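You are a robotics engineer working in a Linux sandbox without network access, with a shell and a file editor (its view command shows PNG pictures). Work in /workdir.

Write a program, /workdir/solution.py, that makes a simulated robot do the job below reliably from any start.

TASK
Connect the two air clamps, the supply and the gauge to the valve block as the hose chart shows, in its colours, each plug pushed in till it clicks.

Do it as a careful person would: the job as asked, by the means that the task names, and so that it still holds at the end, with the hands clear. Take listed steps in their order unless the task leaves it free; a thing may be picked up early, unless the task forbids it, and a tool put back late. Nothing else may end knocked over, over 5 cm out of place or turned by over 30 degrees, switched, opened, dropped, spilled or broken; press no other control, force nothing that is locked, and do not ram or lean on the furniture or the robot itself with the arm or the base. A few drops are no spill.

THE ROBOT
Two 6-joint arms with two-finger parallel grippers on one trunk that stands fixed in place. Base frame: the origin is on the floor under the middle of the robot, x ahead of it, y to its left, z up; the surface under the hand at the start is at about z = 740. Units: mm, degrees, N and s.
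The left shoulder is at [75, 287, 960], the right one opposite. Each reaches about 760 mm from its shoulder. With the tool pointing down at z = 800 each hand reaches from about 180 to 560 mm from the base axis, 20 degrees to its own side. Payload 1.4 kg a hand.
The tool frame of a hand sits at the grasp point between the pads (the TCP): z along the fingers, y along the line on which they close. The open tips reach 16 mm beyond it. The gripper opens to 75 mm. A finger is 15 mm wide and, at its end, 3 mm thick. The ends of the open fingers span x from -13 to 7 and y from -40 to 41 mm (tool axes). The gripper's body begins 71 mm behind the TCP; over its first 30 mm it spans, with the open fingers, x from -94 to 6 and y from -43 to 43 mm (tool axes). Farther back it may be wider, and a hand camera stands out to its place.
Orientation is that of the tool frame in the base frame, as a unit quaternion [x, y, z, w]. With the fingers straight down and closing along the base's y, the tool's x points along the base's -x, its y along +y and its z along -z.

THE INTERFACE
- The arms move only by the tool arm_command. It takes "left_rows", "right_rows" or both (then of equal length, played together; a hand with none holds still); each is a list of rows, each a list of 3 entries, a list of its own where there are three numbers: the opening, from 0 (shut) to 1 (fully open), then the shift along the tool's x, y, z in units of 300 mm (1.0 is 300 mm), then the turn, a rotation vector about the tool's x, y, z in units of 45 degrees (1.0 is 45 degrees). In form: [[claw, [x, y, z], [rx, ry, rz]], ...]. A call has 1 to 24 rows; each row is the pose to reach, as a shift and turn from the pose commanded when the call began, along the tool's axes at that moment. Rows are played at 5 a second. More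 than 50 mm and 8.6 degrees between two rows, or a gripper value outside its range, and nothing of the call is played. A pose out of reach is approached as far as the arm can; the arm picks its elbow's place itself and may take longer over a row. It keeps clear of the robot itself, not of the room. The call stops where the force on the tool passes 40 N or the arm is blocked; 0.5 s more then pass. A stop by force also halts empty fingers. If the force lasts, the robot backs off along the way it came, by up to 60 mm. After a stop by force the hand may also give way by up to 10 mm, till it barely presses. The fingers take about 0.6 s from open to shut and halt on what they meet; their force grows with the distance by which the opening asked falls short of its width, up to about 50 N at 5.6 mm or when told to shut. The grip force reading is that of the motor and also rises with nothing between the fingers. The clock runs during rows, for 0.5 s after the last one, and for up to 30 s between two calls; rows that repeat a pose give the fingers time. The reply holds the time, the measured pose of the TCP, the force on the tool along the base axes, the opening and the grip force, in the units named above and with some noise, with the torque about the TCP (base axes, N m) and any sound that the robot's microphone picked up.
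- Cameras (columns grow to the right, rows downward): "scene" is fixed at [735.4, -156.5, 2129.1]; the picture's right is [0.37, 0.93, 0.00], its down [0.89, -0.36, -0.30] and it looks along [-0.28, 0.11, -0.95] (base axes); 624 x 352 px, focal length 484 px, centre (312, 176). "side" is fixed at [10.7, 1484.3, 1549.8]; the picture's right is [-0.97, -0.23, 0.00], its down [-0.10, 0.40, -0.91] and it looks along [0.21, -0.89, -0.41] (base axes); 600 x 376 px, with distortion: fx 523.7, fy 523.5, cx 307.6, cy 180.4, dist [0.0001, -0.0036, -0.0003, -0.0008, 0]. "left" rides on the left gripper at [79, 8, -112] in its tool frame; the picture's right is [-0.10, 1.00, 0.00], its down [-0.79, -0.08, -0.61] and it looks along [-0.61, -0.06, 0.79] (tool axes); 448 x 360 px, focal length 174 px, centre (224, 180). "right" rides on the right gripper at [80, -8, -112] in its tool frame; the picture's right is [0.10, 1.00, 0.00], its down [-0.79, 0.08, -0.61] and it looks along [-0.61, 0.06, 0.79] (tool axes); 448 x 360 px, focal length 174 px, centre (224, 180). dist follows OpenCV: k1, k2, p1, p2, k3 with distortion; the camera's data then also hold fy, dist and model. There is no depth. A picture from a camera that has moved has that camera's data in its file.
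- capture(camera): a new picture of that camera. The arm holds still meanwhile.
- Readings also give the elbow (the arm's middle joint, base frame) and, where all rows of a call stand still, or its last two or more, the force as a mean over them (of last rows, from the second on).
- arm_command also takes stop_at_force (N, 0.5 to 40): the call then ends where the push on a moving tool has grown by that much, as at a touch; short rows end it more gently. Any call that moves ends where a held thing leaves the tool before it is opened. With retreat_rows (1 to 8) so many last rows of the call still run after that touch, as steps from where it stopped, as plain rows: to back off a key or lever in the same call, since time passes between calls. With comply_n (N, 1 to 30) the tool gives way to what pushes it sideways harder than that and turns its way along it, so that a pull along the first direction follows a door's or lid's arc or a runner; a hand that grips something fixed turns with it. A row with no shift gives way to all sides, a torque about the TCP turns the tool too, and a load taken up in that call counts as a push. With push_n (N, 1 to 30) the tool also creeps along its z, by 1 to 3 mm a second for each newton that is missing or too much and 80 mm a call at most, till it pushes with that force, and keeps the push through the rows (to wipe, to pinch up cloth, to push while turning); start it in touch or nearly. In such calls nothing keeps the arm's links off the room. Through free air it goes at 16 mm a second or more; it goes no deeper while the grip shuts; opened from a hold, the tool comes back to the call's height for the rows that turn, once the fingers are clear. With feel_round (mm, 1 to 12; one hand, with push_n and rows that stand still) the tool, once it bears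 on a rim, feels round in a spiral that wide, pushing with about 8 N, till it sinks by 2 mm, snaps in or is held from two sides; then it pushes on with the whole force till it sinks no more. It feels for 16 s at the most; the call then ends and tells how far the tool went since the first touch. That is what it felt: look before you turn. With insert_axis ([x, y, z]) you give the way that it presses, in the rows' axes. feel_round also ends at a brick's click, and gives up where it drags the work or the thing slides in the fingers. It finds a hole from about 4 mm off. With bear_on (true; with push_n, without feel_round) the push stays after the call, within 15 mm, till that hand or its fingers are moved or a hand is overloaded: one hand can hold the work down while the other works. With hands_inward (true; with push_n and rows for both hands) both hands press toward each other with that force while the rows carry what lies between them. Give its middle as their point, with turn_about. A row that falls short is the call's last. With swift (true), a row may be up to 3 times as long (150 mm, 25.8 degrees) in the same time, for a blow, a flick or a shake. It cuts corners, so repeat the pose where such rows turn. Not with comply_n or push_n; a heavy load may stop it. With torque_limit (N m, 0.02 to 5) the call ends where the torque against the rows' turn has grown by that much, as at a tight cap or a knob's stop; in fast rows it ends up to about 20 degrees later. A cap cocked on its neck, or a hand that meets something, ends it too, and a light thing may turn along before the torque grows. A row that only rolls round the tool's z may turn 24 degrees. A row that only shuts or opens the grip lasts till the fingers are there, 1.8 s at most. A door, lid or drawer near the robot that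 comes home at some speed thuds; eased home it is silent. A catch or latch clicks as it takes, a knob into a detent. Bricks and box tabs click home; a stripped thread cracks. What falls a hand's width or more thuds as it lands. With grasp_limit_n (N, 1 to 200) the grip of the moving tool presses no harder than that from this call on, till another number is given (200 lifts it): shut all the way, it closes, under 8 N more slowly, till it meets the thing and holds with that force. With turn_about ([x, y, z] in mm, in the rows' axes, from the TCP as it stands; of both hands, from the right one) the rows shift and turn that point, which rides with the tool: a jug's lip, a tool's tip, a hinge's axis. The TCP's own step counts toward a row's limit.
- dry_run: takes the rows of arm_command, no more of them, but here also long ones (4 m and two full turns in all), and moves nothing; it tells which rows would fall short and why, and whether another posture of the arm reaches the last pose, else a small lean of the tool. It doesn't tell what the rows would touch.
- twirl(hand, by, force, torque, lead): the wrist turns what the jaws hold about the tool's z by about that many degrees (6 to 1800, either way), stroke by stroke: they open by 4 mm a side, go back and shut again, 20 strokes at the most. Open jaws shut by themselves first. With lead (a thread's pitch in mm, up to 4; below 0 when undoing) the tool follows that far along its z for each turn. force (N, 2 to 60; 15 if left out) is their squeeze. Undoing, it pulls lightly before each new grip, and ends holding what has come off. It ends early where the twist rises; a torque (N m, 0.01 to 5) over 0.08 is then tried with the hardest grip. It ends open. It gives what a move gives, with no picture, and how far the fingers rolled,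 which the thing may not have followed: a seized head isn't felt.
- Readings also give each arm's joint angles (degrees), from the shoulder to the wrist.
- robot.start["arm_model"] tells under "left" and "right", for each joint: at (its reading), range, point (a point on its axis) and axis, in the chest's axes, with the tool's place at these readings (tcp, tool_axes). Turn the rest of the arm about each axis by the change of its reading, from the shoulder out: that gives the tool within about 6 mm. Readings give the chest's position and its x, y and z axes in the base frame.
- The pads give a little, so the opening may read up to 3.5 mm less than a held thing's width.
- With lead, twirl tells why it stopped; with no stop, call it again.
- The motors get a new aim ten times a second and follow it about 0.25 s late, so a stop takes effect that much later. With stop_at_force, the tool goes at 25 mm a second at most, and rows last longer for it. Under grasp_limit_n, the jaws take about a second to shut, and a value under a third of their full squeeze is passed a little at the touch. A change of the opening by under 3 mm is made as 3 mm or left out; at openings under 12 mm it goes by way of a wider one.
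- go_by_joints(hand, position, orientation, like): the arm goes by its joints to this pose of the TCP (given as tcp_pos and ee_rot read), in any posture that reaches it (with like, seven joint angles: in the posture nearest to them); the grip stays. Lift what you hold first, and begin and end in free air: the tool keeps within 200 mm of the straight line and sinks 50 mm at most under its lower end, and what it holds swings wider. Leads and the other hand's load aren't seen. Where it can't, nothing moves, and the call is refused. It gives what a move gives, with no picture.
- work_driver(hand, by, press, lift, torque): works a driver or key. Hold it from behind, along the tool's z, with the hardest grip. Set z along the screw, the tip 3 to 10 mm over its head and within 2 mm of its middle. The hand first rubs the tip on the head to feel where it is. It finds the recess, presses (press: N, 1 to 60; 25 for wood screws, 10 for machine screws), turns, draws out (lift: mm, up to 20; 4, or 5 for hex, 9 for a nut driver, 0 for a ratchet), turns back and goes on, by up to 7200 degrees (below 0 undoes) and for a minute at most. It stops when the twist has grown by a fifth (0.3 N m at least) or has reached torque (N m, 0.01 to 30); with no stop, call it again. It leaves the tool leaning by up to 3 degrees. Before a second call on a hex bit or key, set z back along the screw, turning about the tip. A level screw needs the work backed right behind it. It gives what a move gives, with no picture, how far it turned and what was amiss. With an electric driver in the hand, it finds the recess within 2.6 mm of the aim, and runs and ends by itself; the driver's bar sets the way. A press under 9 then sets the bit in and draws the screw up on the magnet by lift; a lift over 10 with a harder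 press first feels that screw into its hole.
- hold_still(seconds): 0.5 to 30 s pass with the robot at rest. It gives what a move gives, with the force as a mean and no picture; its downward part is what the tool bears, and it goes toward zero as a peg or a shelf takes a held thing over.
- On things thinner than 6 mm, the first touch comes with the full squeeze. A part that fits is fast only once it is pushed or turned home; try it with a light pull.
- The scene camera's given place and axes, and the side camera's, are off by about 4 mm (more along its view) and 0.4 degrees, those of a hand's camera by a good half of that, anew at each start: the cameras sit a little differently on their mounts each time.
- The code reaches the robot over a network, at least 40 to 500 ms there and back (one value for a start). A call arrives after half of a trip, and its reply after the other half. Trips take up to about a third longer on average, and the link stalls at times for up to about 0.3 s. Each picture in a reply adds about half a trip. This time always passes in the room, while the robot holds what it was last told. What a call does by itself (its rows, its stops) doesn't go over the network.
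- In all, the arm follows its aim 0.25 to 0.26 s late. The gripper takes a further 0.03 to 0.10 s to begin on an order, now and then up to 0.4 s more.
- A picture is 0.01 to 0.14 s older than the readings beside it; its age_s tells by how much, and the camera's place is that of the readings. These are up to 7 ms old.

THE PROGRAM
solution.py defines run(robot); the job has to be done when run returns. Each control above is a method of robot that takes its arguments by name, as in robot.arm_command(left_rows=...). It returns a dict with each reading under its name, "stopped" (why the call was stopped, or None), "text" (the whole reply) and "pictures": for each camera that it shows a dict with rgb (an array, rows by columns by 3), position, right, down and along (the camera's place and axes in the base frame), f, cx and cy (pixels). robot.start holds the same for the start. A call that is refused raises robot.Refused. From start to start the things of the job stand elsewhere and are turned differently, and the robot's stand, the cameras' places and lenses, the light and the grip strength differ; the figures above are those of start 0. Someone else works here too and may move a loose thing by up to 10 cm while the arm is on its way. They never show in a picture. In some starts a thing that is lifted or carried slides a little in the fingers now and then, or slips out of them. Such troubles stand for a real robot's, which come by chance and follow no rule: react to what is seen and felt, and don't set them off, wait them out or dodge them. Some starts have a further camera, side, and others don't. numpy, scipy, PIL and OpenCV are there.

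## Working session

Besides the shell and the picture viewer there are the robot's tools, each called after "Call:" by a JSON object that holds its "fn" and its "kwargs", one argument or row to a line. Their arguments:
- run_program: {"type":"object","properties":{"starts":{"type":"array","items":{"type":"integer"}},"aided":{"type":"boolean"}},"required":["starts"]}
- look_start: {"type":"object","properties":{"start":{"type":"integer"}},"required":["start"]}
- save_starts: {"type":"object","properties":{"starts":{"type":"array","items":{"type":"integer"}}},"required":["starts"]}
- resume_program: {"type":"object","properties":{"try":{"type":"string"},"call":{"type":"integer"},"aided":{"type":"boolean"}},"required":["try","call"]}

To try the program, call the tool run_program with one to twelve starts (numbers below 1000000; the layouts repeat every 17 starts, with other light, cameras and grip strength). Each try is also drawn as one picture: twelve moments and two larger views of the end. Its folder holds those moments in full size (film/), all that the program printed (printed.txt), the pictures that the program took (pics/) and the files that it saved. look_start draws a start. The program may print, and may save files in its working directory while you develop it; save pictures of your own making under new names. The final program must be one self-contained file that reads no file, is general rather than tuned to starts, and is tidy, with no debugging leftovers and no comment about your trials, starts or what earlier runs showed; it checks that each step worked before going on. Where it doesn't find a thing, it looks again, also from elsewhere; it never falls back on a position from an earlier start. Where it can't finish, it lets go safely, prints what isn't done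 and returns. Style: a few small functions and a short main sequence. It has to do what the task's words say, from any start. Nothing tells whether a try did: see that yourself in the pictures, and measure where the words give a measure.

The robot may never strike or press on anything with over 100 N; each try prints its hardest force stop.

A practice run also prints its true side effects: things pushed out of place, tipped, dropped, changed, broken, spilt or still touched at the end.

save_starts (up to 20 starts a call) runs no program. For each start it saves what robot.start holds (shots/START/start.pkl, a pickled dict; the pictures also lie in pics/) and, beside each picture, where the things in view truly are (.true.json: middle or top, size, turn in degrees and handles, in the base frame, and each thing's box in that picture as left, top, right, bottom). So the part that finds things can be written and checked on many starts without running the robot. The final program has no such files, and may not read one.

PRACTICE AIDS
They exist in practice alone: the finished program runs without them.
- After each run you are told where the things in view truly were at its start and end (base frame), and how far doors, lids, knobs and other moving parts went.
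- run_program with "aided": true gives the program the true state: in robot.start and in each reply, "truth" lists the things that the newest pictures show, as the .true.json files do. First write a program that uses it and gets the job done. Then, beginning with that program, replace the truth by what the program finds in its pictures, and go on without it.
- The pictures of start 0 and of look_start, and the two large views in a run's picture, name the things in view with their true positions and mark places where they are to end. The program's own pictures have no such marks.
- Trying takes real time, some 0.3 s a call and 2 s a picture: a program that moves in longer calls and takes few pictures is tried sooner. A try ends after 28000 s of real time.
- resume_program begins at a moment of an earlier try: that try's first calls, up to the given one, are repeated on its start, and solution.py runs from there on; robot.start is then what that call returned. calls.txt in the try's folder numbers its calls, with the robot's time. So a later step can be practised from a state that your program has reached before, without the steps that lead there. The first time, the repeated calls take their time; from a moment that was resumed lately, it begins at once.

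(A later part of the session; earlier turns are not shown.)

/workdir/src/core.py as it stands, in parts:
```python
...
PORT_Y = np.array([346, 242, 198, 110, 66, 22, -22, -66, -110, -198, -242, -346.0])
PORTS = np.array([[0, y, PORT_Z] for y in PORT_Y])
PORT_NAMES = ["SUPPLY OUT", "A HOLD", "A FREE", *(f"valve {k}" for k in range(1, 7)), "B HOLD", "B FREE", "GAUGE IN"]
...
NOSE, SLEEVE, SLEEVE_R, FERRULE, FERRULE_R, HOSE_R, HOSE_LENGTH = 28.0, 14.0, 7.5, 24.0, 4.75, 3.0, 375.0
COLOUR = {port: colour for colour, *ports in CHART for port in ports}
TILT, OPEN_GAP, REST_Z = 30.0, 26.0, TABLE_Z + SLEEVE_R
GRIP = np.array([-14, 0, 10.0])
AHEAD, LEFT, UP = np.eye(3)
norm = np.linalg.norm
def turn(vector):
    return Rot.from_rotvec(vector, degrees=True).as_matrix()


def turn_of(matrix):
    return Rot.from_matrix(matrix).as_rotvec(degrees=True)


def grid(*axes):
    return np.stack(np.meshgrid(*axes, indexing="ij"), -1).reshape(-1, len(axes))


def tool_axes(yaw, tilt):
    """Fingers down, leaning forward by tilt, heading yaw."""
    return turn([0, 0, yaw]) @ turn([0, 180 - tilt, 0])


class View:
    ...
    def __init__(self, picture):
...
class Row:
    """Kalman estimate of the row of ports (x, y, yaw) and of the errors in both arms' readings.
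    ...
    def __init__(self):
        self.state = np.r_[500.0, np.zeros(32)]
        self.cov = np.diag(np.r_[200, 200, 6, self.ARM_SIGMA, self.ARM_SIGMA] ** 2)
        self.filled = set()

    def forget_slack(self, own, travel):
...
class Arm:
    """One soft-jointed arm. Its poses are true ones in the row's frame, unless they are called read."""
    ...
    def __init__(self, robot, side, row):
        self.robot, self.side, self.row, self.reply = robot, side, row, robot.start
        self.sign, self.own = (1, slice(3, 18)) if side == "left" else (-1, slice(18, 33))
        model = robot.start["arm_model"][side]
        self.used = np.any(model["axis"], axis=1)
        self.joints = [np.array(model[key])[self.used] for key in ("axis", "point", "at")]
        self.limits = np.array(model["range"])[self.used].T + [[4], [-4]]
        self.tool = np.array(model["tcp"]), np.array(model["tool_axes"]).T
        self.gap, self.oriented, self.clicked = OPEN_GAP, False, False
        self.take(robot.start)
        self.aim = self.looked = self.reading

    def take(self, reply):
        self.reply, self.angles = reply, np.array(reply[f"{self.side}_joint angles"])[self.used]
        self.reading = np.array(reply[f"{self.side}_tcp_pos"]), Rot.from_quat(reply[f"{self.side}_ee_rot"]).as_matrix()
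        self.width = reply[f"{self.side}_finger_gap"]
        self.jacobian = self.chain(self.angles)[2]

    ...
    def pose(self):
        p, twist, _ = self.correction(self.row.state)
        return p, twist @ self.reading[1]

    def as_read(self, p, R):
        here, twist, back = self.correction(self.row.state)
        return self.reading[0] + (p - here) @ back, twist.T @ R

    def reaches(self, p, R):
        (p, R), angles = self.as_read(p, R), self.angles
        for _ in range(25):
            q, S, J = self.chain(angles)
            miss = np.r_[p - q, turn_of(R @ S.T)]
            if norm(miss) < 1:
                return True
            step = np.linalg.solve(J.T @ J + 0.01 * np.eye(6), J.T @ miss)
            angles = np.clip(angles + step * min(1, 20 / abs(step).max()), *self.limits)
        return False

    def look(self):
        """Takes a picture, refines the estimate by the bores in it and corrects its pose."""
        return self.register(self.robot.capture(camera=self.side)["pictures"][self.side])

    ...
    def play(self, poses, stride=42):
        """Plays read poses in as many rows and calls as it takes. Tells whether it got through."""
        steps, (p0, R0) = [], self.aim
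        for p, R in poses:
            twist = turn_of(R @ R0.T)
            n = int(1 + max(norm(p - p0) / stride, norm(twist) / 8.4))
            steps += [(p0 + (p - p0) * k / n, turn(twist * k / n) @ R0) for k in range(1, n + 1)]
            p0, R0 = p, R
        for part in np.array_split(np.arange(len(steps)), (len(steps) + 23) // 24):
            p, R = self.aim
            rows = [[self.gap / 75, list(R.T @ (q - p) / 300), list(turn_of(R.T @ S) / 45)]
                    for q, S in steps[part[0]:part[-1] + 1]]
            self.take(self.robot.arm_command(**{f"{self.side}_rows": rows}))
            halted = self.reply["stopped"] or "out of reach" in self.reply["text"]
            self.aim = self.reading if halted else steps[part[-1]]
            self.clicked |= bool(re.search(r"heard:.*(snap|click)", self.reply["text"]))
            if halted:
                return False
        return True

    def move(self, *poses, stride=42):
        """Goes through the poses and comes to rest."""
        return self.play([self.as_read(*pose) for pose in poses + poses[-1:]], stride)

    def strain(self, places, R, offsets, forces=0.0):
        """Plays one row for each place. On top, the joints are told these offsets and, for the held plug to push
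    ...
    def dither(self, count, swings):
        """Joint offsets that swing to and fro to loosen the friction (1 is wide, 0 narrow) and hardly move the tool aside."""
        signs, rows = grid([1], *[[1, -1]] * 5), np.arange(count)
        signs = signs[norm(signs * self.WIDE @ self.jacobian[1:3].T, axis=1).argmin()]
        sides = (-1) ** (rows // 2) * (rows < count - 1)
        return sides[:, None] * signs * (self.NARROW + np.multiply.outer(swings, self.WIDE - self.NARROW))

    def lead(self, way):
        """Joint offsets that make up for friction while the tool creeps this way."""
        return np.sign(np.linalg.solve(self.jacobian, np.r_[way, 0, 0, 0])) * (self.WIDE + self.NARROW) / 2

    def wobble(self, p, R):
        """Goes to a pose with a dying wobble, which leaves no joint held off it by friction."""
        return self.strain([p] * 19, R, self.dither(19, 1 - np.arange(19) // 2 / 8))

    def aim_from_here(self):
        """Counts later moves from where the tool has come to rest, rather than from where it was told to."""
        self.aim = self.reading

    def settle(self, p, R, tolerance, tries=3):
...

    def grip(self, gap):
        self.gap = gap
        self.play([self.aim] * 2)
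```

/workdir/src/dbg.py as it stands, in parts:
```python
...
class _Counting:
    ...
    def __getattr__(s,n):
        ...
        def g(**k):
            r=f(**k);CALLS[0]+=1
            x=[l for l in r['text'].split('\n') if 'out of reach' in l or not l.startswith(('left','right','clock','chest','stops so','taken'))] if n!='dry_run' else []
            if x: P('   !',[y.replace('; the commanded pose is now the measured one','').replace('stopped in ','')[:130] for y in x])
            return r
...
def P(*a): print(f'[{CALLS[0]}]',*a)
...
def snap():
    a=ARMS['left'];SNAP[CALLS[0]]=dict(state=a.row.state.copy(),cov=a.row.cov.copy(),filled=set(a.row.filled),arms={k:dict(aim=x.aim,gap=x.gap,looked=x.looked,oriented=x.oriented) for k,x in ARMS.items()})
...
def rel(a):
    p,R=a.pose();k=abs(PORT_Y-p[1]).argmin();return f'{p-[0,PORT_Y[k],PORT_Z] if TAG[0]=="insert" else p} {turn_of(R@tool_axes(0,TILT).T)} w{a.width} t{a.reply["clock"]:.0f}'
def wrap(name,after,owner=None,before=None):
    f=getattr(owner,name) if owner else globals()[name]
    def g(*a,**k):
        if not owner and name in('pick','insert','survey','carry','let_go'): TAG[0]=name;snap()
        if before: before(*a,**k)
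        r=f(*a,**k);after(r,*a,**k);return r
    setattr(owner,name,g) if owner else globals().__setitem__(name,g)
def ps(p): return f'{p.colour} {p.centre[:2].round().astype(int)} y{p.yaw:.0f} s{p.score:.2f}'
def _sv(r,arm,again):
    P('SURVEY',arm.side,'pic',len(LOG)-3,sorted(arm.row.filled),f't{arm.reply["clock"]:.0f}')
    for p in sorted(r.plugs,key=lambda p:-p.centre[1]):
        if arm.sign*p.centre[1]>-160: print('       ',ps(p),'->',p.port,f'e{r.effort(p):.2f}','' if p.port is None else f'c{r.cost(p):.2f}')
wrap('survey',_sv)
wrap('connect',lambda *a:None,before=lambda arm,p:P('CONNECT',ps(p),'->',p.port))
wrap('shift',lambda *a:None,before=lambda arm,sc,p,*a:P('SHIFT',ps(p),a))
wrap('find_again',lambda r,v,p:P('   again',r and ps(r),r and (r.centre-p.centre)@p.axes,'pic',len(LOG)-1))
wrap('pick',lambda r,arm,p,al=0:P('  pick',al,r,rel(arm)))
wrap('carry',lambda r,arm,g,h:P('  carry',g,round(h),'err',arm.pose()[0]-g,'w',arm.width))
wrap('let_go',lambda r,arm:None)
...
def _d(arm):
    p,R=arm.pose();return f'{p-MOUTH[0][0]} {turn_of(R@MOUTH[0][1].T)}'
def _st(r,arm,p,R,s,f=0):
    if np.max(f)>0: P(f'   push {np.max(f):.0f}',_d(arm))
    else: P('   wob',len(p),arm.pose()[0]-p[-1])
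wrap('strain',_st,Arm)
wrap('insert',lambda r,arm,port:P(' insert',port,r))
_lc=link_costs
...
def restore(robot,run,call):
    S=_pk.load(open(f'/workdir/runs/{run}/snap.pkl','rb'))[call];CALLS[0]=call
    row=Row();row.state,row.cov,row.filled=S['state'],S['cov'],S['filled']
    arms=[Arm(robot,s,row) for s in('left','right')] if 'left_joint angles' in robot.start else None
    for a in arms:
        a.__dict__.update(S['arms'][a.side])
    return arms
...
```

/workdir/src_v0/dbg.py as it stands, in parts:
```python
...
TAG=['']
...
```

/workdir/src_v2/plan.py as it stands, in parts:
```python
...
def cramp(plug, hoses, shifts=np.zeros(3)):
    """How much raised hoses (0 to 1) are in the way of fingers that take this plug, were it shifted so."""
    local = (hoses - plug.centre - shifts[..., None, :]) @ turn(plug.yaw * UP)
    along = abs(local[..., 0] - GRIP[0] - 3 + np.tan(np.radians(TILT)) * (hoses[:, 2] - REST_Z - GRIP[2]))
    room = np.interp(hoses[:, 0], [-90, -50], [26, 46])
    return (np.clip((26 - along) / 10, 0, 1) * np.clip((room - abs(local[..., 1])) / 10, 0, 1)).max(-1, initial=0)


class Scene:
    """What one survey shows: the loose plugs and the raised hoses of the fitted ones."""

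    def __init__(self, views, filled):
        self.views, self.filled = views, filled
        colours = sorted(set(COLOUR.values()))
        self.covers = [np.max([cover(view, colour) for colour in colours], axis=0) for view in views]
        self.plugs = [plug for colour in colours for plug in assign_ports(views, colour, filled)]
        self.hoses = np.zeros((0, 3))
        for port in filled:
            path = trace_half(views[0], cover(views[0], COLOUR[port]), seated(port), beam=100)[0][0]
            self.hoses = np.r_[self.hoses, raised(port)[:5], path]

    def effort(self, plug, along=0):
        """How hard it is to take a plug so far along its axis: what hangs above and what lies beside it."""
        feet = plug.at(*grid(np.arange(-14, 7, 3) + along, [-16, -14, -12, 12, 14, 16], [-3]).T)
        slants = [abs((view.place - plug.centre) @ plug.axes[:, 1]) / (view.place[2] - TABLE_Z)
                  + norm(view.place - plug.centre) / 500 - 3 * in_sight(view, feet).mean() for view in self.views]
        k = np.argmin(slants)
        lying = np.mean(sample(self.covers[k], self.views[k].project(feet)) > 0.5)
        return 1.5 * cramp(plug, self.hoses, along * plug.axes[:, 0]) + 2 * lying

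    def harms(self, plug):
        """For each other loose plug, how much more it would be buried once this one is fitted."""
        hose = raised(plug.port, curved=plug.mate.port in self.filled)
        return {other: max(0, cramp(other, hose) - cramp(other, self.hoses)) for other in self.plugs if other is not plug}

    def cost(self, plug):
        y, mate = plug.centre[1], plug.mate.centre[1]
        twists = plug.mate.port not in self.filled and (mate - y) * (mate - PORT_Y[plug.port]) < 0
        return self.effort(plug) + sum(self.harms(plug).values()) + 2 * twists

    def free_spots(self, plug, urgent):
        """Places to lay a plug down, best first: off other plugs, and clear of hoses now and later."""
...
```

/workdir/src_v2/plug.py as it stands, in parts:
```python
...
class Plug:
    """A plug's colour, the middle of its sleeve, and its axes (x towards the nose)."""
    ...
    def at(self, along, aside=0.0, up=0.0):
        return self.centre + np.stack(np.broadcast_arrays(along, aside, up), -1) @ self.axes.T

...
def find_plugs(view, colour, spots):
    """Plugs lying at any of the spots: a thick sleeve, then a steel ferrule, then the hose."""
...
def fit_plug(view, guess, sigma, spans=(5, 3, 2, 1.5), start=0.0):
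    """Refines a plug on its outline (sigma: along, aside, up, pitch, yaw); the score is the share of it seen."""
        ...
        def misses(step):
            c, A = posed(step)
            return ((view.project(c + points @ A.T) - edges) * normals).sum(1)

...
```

View /workdir/v.png

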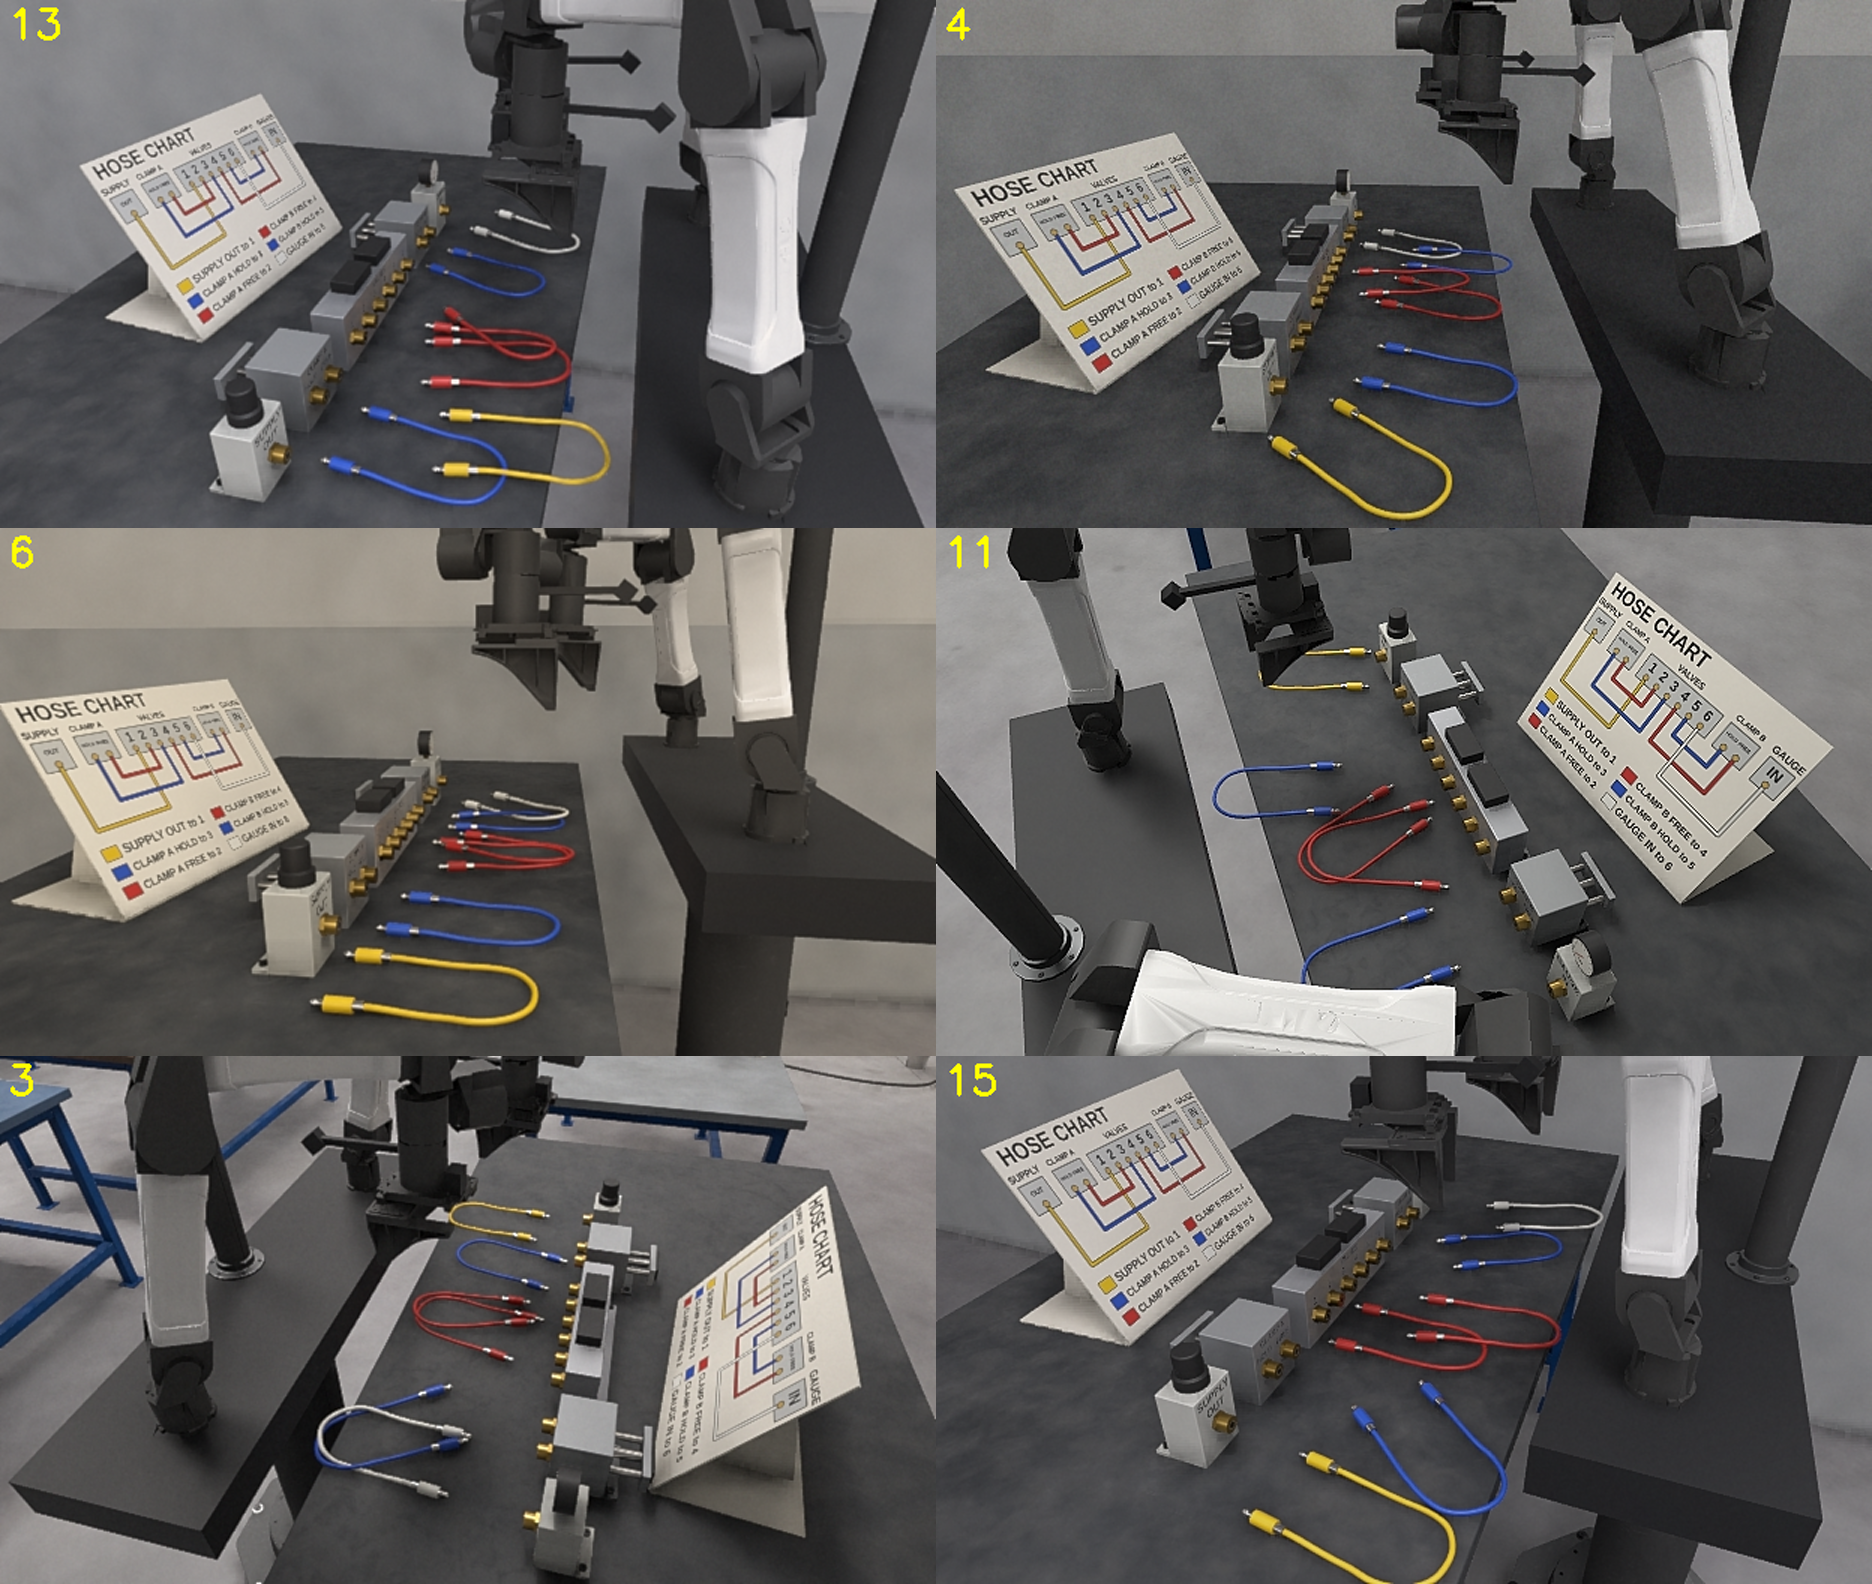

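```bash
cd /workdir && python3 - <<'EOF'
s=open('src/core.py').read()
a=s.index('    def reaches(');b=s.index('    def look(')
s=s[:a]+'''    def rows(self, poses):
        p, R = self.aim
        return {f"{self.side}_rows": [[self.gap / 75, list(R.T @ (q - p) / 300), list(turn_of(R.T @ S) / 45)] for q, S in poses]}

    def reaches(self, *poses):
        return not re.search(r"row \\d+:", self.robot.dry_run(**self.rows([self.as_read(*pose) for pose in poses]))["text"])

'''+s[b:]
s=s.replace('''            p, R = self.aim
            rows = [[self.gap / 75, list(R.T @ (q - p) / 300), list(turn_of(R.T @ S) / 45)]
                    for q, S in steps[part[0]:part[-1] + 1]]
            self.take(self.robot.arm_command(**{f"{self.side}_rows": rows}))
''','''            self.take(self.robot.arm_command(**self.rows(steps[part[0]:part[-1] + 1])))
''')
s=s.replace('''        self.limits = np.array(model["range"])[self.used].T + [[4], [-4]]\n''','')
a=s.index('    def lead(');b=s.index('    def wobble(');s=s[:a]+s[b:]
a=s.index('    def aim_from_here(');b=s.index('    def grip(');s=s[:a]+s[b:]
s=s.replace('''        """Goes to a pose with a dying wobble, which leaves no joint held off it by friction."""
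        return self.strain([p] * 19, R, self.dither(19, 1 - np.arange(19) // 2 / 8))
''','''        """Goes to a pose with a dying wobble, which leaves no joint held off it by friction.

        Later moves count from where the tool has come to rest, which makes up for the arm's sag.
        """
        self.strain([p] * 19, R, self.dither(19, 1 - np.arange(19) // 2 / 8))
        self.aim = self.reading
''')
s=s.replace('''GRIP = np.array([-14, 0, 10.0])
''','''GRIP, SIGHT = np.array([[-14, 0, 10], [1, 0, -0.42]])
SPARE_STEPS = 16
''')
s=s.replace('''        self.filled = set()
''','''        self.filled = set()
''')
open('src/core.py','w').write(s)

s=open('src/plan.py').read()
s=s.replace('''    def __init__(self, views, filled):
        self.views, self.filled = views, filled
''','''    def __init__(self, views, filled, missed):
        self.views, self.filled, self.missed = views, filled, missed
''')
s=s.replace('''        return 1.5 * cramp(plug, self.hoses, along * plug.axes[:, 0]) + 2 * lying
''','''        misses = sum(norm(spot - plug.at(along)) < 10 for spot in self.missed)
        return 1.5 * cramp(plug, self.hoses, along * plug.axes[:, 0]) + 2 * lying + 0.7 * misses
''')
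s=s.replace("what hangs above and what lies beside it.","what hangs above, what lies beside it, earlier misses.")
open('src/plan.py','w').write(s)
EOF
cat > src/job.py <<'EOF'


def park(arm):
    arm.move((np.array([230, arm.sign * 400, 980]) - np.r_[arm.row.state[:2], 0], tool_axes(0, 0)))


def find_row(arm):
    """Looks for the row of ports, then at it from several sides to learn the arm's errors."""
    for x, y, z, tilt in ((330, 60, 900, 40), (360, 160, 900, 35), (340, -20, 880, 40), (400, 60, 920, 30)):
        arm.move((np.array([x, arm.sign * y, z]) - np.r_[arm.row.state[:2], 0], tool_axes(0, tilt)))
        arm.look()
        if arm.oriented:
            break
    else:
        return False
    for x, y, z, yaw, tilt in ((-80, 70, 830, 0, 35), (-110, 330, 850, -25, 30), (-90, 180, 830, 25, 25)):
        arm.move((np.array([x, arm.sign * y, z]), tool_axes(arm.sign * yaw, tilt)))
        arm.look()
    return True


def survey(arm, again, missed):
    """A far view and two near ones of this arm's side, from elsewhere when it looks again."""
    views, shift = [], np.array([[0, 0], [-25, -65], [15, 65]][again % 3])
    for x, y, z in ((-200, 150, 950), (-80, 320, 860), (-80, 110, 860)):
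        arm.move((np.r_[(shift + [x, y]) * [1, arm.sign], z], tool_axes(0, 0)))
        views.append(arm.look())
    return Scene(views, arm.row.filled, missed)


def grasp_pose(plug, along=0, tilt=TILT):
    """The fingertips on the table beside the back of the sleeve, or so far along the plug's axis from there."""
    axes = turn(plug.yaw * UP)
    return np.r_[plug.centre[:2], REST_Z] + axes @ (GRIP + (along + (TILT - tilt) / 5) * AHEAD), axes @ tool_axes(0, tilt)


def lean_for(arm, plug, along=0):
    """The tilt at which the hand gets at a plug: leaning if it can, else upright, else None."""
    for tilt in (TILT, 0):
        p, R = grasp_pose(plug, along, tilt)
        if arm.reaches((p + [-16, 0, 40], R), (p + [-10, 0, -3], R), (p + [8, 0, -3], R)):
            return tilt


def find_again(view, plug):
    """The plug as a close view shows it, if it still lies there."""
    spots = plug.at(*grid(np.arange(-15, 16, 1.5), np.arange(-7.5, 8, 1.5)).T)
    near = [other for other in find_plugs(view, plug.colour, spots) if other.axes[:, 0] @ plug.axes[:, 0] > 0.9]
    if not near:
        return None
    found = fit_plug(view, near[0], np.array([4, 3, 1.2, 3, 6]), (5, 3, 2, 1.5, 1.5))
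    found.centre += 0.5 * ((plug.centre - found.centre) @ found.axes[:, 0]) * found.axes[:, 0]
    return found


def pick(arm, plug, along=0, tilt=TILT):
    """Looks at a plug from close by and takes it. Tells whether the fingers hold something of the right width."""
    p, R = grasp_pose(plug, along, tilt)
    above = 38 * UP - 8 * plug.axes[:, 0]
    arm.move((p + above + 45 * UP, R), (p + above + 5 * UP, R))
    arm.wobble(p + above, R)
    plug = find_again(arm.look(), plug)
    if plug is None:
        return False
    p, R = grasp_pose(plug, along, tilt)
    heights = np.clip(np.linspace(1, -0.35, 15), -0.03, 1)
    arm.strain(p + np.outer(heights, above), R, arm.dither(15, np.linspace(0.8, 0.3, 15)))
    if abs((arm.pose()[0] - p) @ plug.axes).max() > 7:
        return False
    arm.grip(2)
    return (11.5 if along == 0 else 3.2) < arm.width < 15.5


def carry(arm, goal, height, axes):
    """Draws the held plug out from under the ports, lifts it so high and brings the hand to the goal."""
    p, R = arm.pose()
    clear = np.array([min(p[0], -75), p[1], p[2] + 6])
    over = np.array([min(goal[0], -85), goal[1], height])
    arm.move((clear, R), (np.r_[clear[:2], height], R), (over, axes), (goal, axes), stride=20)


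def passes_fitted(arm, y):
    low, high = sorted((arm.pose()[0][1], y))
    return any(low - 25 < PORT_Y[port] < high + 25 for port in arm.row.filled)


def let_go(arm):
    arm.grip(OPEN_GAP)
    p, R = arm.pose()
    clear = p - 45 * R[:, 2]
    clear[0] = max(clear[0], min(p[0], -145))
    arm.move((clear, R), (np.r_[clear[:2], 870], R))


def held_plug(view, colour):
    """The plug between the fingers in the tool's frame, if it sits well enough to be pushed in."""
    p, R = view.tool
    axes = R @ tool_axes(0, TILT).T
    guess = Plug(colour, p - axes @ GRIP, axes)
    plug = max((fit_plug(view, guess, np.array([5, 2, 1.2, 8, 1.5]), start=start) for start in (0, 7, -7)),
               key=lambda plug: plug.score)
    ahead = (plug.centre - p) @ plug.axes[:, 0]
    if view.gap < 11 or plug.score < 0.6 or not 7 < ahead < 24 or norm(turn_of(plug.axes @ axes.T)) > 14:
        return None
    return Plug(colour, (plug.centre - p) @ R, R.T @ plug.axes)


def offer(held, nose):
    """The tool pose that has the held plug level, with its nose there."""
    R = turn(AHEAD * -np.degrees(np.arcsin(held.axes[1, 2]))) @ held.axes.T
    return nose - R @ held.at(NOSE), R


def before(arm, port):
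    """The place from which the hand's camera sees the bore between the fingers, over the held plug."""
    return PORTS[port] + GRIP + [-NOSE - 22, 3 * arm.sign, -6]


def sight(arm, port):
    """A picture taken at rest before the port that shows its bore, or enough others."""
    for aside in (0, 0, 4, -4):
        arm.wobble(before(arm, port) + aside * LEFT, tool_axes(0, TILT))
        view = arm.look()
        if port in view.ports or len(view.ports) > 2 or arm.width < 11:
            break
    return view


def feel_in(arm, mouth, R):
    """Touches the port along the camera's line of sight, then scrubs the nose across it for the bore to catch it."""
    arm.strain(mouth + np.outer(np.r_[-12, -9, np.linspace(-6, 9, 10)], SIGHT), R, arm.dither(12, 0.6))
    rim, k = mouth + SIGHT * (arm.pose()[0] - mouth)[0], np.arange(24)
    aside = np.interp(k, [0, 3, 21, 23], [0, 12, 12, 0]) * (-1) ** ((k + 1) // 2)
    arm.strain(rim + np.c_[0 * k, aside, np.interp(k, [0, 3, 22, 23], [-1, -5, 4, 0])], R, arm.dither(24, 0.4), 2)
    return rim


def press(arm, rim, R, force):
    """Pushes the plug ahead with this force and eases off. Tells whether its nose is in the bore."""
    ramp = np.linspace(0, force, 2 + force // 4)[1:]
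    forces = np.r_[ramp, [force] * 4, ramp[-2::-1], 0]
    arm.strain([rim + 8 * AHEAD] * len(forces), R, arm.dither(len(forces), 0.5), forces)
    went = arm.pose()[0] - rim
    return went[0] > 3 and norm(went[1:]) < 7


def insert(arm, port):
    """Lines the held plug up with the bore and pushes it in until it clicks."""
    for aside, up in ((0, 0), (0, -2), (-3, 1), (3, 1)):
        held = held_plug(sight(arm, port), COLOUR[port])
        if held is None:
            return False
        mouth, R = offer(held, PORTS[port] + [0, aside, up])
        rim, arm.clicked = feel_in(arm, mouth, R), False
        for force in (13, 33, 35, 37):
            if not press(arm, rim, R, force) or arm.clicked:
                break
        if arm.clicked:
            return True
        arm.strain(rim + np.outer(np.linspace(0, -32, 9), AHEAD), R, arm.dither(9, 0.6))
    return False


def connect(arm, scene, plug):
    goal, level = before(arm, plug.port), tool_axes(0, TILT)
    if pick(arm, plug):
        carry(arm, goal, goal[2] + 42 * passes_fitted(arm, goal[1]), level)
        if insert(arm, plug.port):
            arm.row.filled.add(plug.port)
        elif arm.width > 11:
            carry(arm, np.array([-95, goal[1], REST_Z]) + GRIP, goal[2], level)
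    else:
        scene.missed.append(plug.at(0))
    let_go(arm)


def shift(arm, scene, plug, urgent):
    """Lays a plug down at a free spot, taking it wherever it is easiest to get at."""
    ways = sorted((0, -20, -42), key=lambda along: scene.effort(plug, along) - along / 150)
    along, tilt = next(((along, tilt) for along in ways if (tilt := lean_for(arm, plug, along)) is not None), (0, 0))
    places = (Plug(plug.colour, spot, np.eye(3)) for spot in scene.free_spots(plug, urgent)[:40])
    place = next((place for place in places if lean_for(arm, place) == TILT), None)
    if place and pick(arm, plug, along, tilt):
        goal, R = grasp_pose(place, along, tilt)
        over = passes_fitted(arm, goal[1]) and cramp(plug, scene.hoses) < 0.5
        carry(arm, goal, goal[2] + (75 if over else 10), R)
    else:
        scene.missed.append(plug.at(along))
    let_go(arm)


def next_plug(arm, scene):
    """The plug that this arm had best fit next."""
    def rank(plug):
        return (scene.cost(plug) + 0.5 * (arm.sign * PORT_Y[plug.port] < 0)
                - 0.15 * (plug.mate.port in scene.filled) - 0.1 * (plug.colour == "red"))

    plugs = [plug for plug in scene.plugs if plug.port is not None and arm.sign * PORT_Y[plug.port] > -30]
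    return next((plug for plug in sorted(plugs, key=rank) if lean_for(arm, plug) is not None
                 and arm.reaches((PORTS[plug.port] + GRIP, tool_axes(0, TILT)))), None)


def step(arm, scene, shifts):
    """Fits the easiest plug or, if none is easy, moves what is in the way. Tells whether there was anything to do."""
    plug = next_plug(arm, scene)
    if plug is None:
        return False
    troubles = {**scene.harms(plug), plug: scene.effort(plug) + 10 * (lean_for(arm, plug) != TILT)}
    worst = next((other for other in sorted(troubles, key=troubles.get, reverse=True)
                  if troubles[other] > 0.6 + 0.5 * shifts[plug.port] and lean_for(arm, other) is not None), None)
    if worst:
        shift(arm, scene, worst, plug.port)
        shifts[plug.port] += 1
    else:
        connect(arm, scene, plug)
    return True


def untangle(arm, scene):
    """Moves a plug whose hose cannot be followed, so that it shows better. Tells whether there was one."""
    plugs = [plug for plug in scene.plugs if plug.port is None and arm.sign * plug.centre[1] > -60]
    if plugs:
        shift(arm, scene, min(plugs, key=scene.effort), None)
    return bool(plugs)


def work(arms):
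    """Each arm in turn fills the ports on its side; a last look at each side shows whether they stayed filled."""
    filled, missed, shifts, steps = arms[0].row.filled, [], np.zeros(len(PORTS)), 0
    for arm in arms * 3:
        ports, again = {port for port in range(len(PORTS)) if arm.sign * PORT_Y[port] > 0}, 0
        if ports <= filled or not (arm.oriented or find_row(arm)):
            continue
        while again < 3 and steps < len(PORTS) + SPARE_STEPS:
            scene = survey(arm, again, missed)
            if ports <= filled:
                break
            if step(arm, scene, shifts):
                steps, again = steps + 1, 0
            else:
                again += 1
        if again == 3 and untangle(arm, scene):
            steps += 1
        park(arm)


def run(robot):
    row = Row()
    arms = [Arm(robot, side, row) for side in ("left", "right")]
    try:
        park(arms[1])
        work(arms)
    except robot.Refused as refusal:
        print("Stopped by a refused call:", refusal)
        for arm in arms:
            let_go(arm)
    for port in sorted(set(range(len(PORTS))) - row.filled):
        print(f"Not done: no {COLOUR[port]} plug has clicked into {PORT_NAMES[port]}.")
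EOF
python3 - <<'EOF'
s=open('/workdir/src/dbg.py').read()
s=s.replace("def _sv(r,arm,again):","def _sv(r,arm,again,missed):")
s=s.replace("before=lambda arm,p:P('CONNECT'","before=lambda arm,sc,p:P('CONNECT'")
s=s.replace("wrap('pick',lambda r,arm,p,al=0:P('  pick',al,r,rel(arm)))","wrap('pick',lambda r,arm,p,*a:P('  pick',a,r,rel(arm)))")
s=s.replace("lambda r,arm,g,h:P('  carry'","lambda r,arm,g,h,R:P('  carry'")
a=s.index('def _st(');b=s.index("wrap('insert'")
s=s[:a]+'''def _st(r,arm,p,R,s,f=0):
    if TAG[0]!='insert' or len(p)==19: P('   wob',len(p),arm.pose()[0]-p[-1])
    else: P(f'   push {len(p)} {np.max(f):.0f}',_d(arm))
wrap('strain',_st,Arm)
'''+s[b:]
s=s.replace("""open(f'/workdir/runs/{run}/snap.pkl','rb')""","""open(__import__('glob').glob(f'/workdir/runs/{run}*/snap.pkl')[0],'rb')""")
s=s.replace("r=f(**k);CALLS[0]+=1","r=f(**k);CALLS[0]+=1")
open('/workdir/src/dbg.py','w').write(s)
EOF
./mk.sh core plug plan job dbg; grep -c dry runs/034*/calls.txt
```

```text
126
```

Call:
{"fn": "run_program", "kwargs": {
  "starts": [0],
  "aided": true
}}

```text
start 0: the program ran to its end; ended at 1241 s after 742 calls; force stops 1, the hardest at 40 N; side effects: none; picture: runs/042_start0/film.png
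truly, at the start (base frame, mm): yellow clamp hose middle [273.0, 256.0, 746.0]; yellow hose plug middle [349.0, 355.0, 747.0], turned -57.0 degrees; yellow hose plug middle [382.0, 288.0, 748.0], turned -49.0 degrees; blue clamp hose middle [298.0, 161.0, 746.0]; blue hose plug middle [411.0, 202.0, 747.0], turned -94.0 degrees; blue hose plug middle [410.0, 111.0, 747.0], turned -92.0 degrees; red clamp hose middle [260.0, 15.0, 744.0]; red hose plug middle [369.0, 70.0, 747.0], turned -86.0 degrees; red hose plug middle [376.0, -23.0, 747.0], turned -86.0 degrees; red clamp hose middle [337.0, -84.0, 744.0]; red hose plug middle [452.0, -49.0, 747.0], turned -97.0 degrees; red hose plug middle [447.0, -144.0, 747.0], turned -97.0 degrees; blue clamp hose middle [269.0, -164.0, 746.0]; blue hose plug middle [339.0, -40.0, 755.0], turned -50.0 degrees; blue hose plug middle [399.0, -206.0, 747.0], turned -83.0 degrees; white clamp hose middle [314.0, -301.0, 744.0]
truly, at the end (base frame, mm): yellow clamp hose middle [372.0, 224.0, 764.0]; yellow hose plug middle [474.0, 294.0, 785.0], turned -89.0 degrees; yellow hose plug middle [461.0, 240.0, 755.0], turned -43.0 degrees; blue clamp hose middle [372.0, 89.0, 772.0]; blue hose plug middle [473.0, 192.0, 784.0], turned -90.0 degrees; blue hose plug middle [473.0, -27.0, 785.0], turned -93.0 degrees; red clamp hose middle [363.0, 82.0, 771.0]; red hose plug middle [474.0, 148.0, 785.0], turned -89.0 degrees; red hose plug middle [474.0, 16.0, 785.0], turned -90.0 degrees; red clamp hose middle [351.0, -113.0, 756.0]; red hose plug middle [474.0, -72.0, 785.0], turned -91.0 degrees; red hose plug middle [452.0, -162.0, 748.0], turned -85.0 degrees; blue clamp hose middle [278.0, -185.0, 747.0]; blue hose plug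 middle [377.0, -106.0, 748.0], turned -73.0 degrees; blue hose plug middle [396.0, -204.0, 748.0], turned -72.0 degrees; white clamp hose middle [314.0, -301.0, 744.0]
  red [ -34 -114] y4 s0.79 -> 10 e0.48 c1.48
        blue [ -94 -159] y20 s0.49 -> 9 e0.57 c1.47
[655] SURVEY left pic 163 [0, 1, 2, 4, 5, 6] t1136
        blue [-110  -58] y19 s0.93 -> 7 e0.00 c0.00
        red [ -35 -113] y3 s0.79 -> 10 e0.19 c1.19
        blue [ -91 -157] y17 s0.81 -> 9 e0.57 c1.57
      links white [-231] []
[661] SURVEY left pic 166 [0, 1, 2, 4, 5, 6] t1144
        yellow [-16 283] y51 s0.76 -> 3 e5.11 c5.11
        blue [-110  -59] y22 s0.54 -> 7 e1.38 c1.38
        red [ -34 -114] y8 s0.72 -> 10 e0.57 c1.57
        blue [ -92 -158] y18 s0.44 -> 9 e0.86 c1.86
[665] SHIFT yellow [-16 283] y51 s0.76 (3,)
[669]    wob 19 [ 0.7  0.1  1.8]
[670]    again None None pic 169
[670]   pick (-42, 30.0) False [-55.2 234.0 797.9] [-0.1  0.0 51.5] w26.6 t1153
      links white [-230] []
[678] SURVEY left pic 170 [0, 1, 2, 4, 5, 6] t1163
        blue [-110  -59] y21 s0.90 -> 7 e0.38 c0.38
        red [ -34 -114] y5 s0.72 -> 10 e0.48 c1.48
        blue [ -91 -157] y20 s0.49 -> 9 e1.00 c2.00
[684] SURVEY left pic 173 [0, 1, 2, 4, 5, 6] t1172
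        blue [-110  -58] y19 s0.96 -> 7 e0.00 c0.00
        red [ -35 -113] y4 s0.78 -> 10 e0.19 c1.19
        blue [ -91 -157] y16 s0.83 -> 9 e0.57 c1.57
      links white [-231] []
[690] SURVEY left pic 176 [0, 1, 2, 4, 5, 6] t1180
        yellow [-19 285] y54 s0.74 -> 3 e5.01 c5.01
        blue [-110  -58] y22 s0.54 -> 7 e1.52 c1.52
        red [ -34 -114] y6 s0.71 -> 10 e0.48 c1.48
        blue [ -92 -157] y18 s0.47 -> 9 e0.86 c1.86
[693] CONNECT yellow [-19 285] y54 s0.74 -> 3
[695]    wob 19 [-2.0  0.4 -1.4]
[696]    again None None pic 179
[696]   pick () False [-33.6 268.7 794.7] [  0.4   0.0  54.0] w26.6 t1189
      links white [-230] []
[704] SURVEY left pic 180 [0, 1, 2, 4, 5, 6] t1199
        yellow [-20 287] y53 s0.40 -> 3 e6.67 c6.67
        blue [-110  -59] y21 s0.91 -> 7 e0.38 c0.38
        red [ -34 -114] y5 s0.78 -> 10 e0.52 c1.52
        blue [ -91 -157] y19 s0.50 -> 9 e1.00 c2.00
[708] SHIFT yellow [-20 287] y53 s0.40 (3,)
[712]    wob 19 [-7.6 -5.1  3.3]
[713]    again None None pic 183
[713]   pick (-20, 30.0) False [-52.6 249.4 798.4] [  0.2   1.9  52.3] w26.3 t1208
Not done: no yellow plug has clicked into valve 1.
Not done: no blue plug has clicked into valve 5.
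Not done: no white plug has clicked into valve 6.
Not done: no blue plug has clicked into B HOLD.
Not done: no red plug has clicked into B FREE.
Not done: no white plug has clicked into GAUGE IN.
FILLED [0, 1, 2, 4, 5, 6] cpu 116
```

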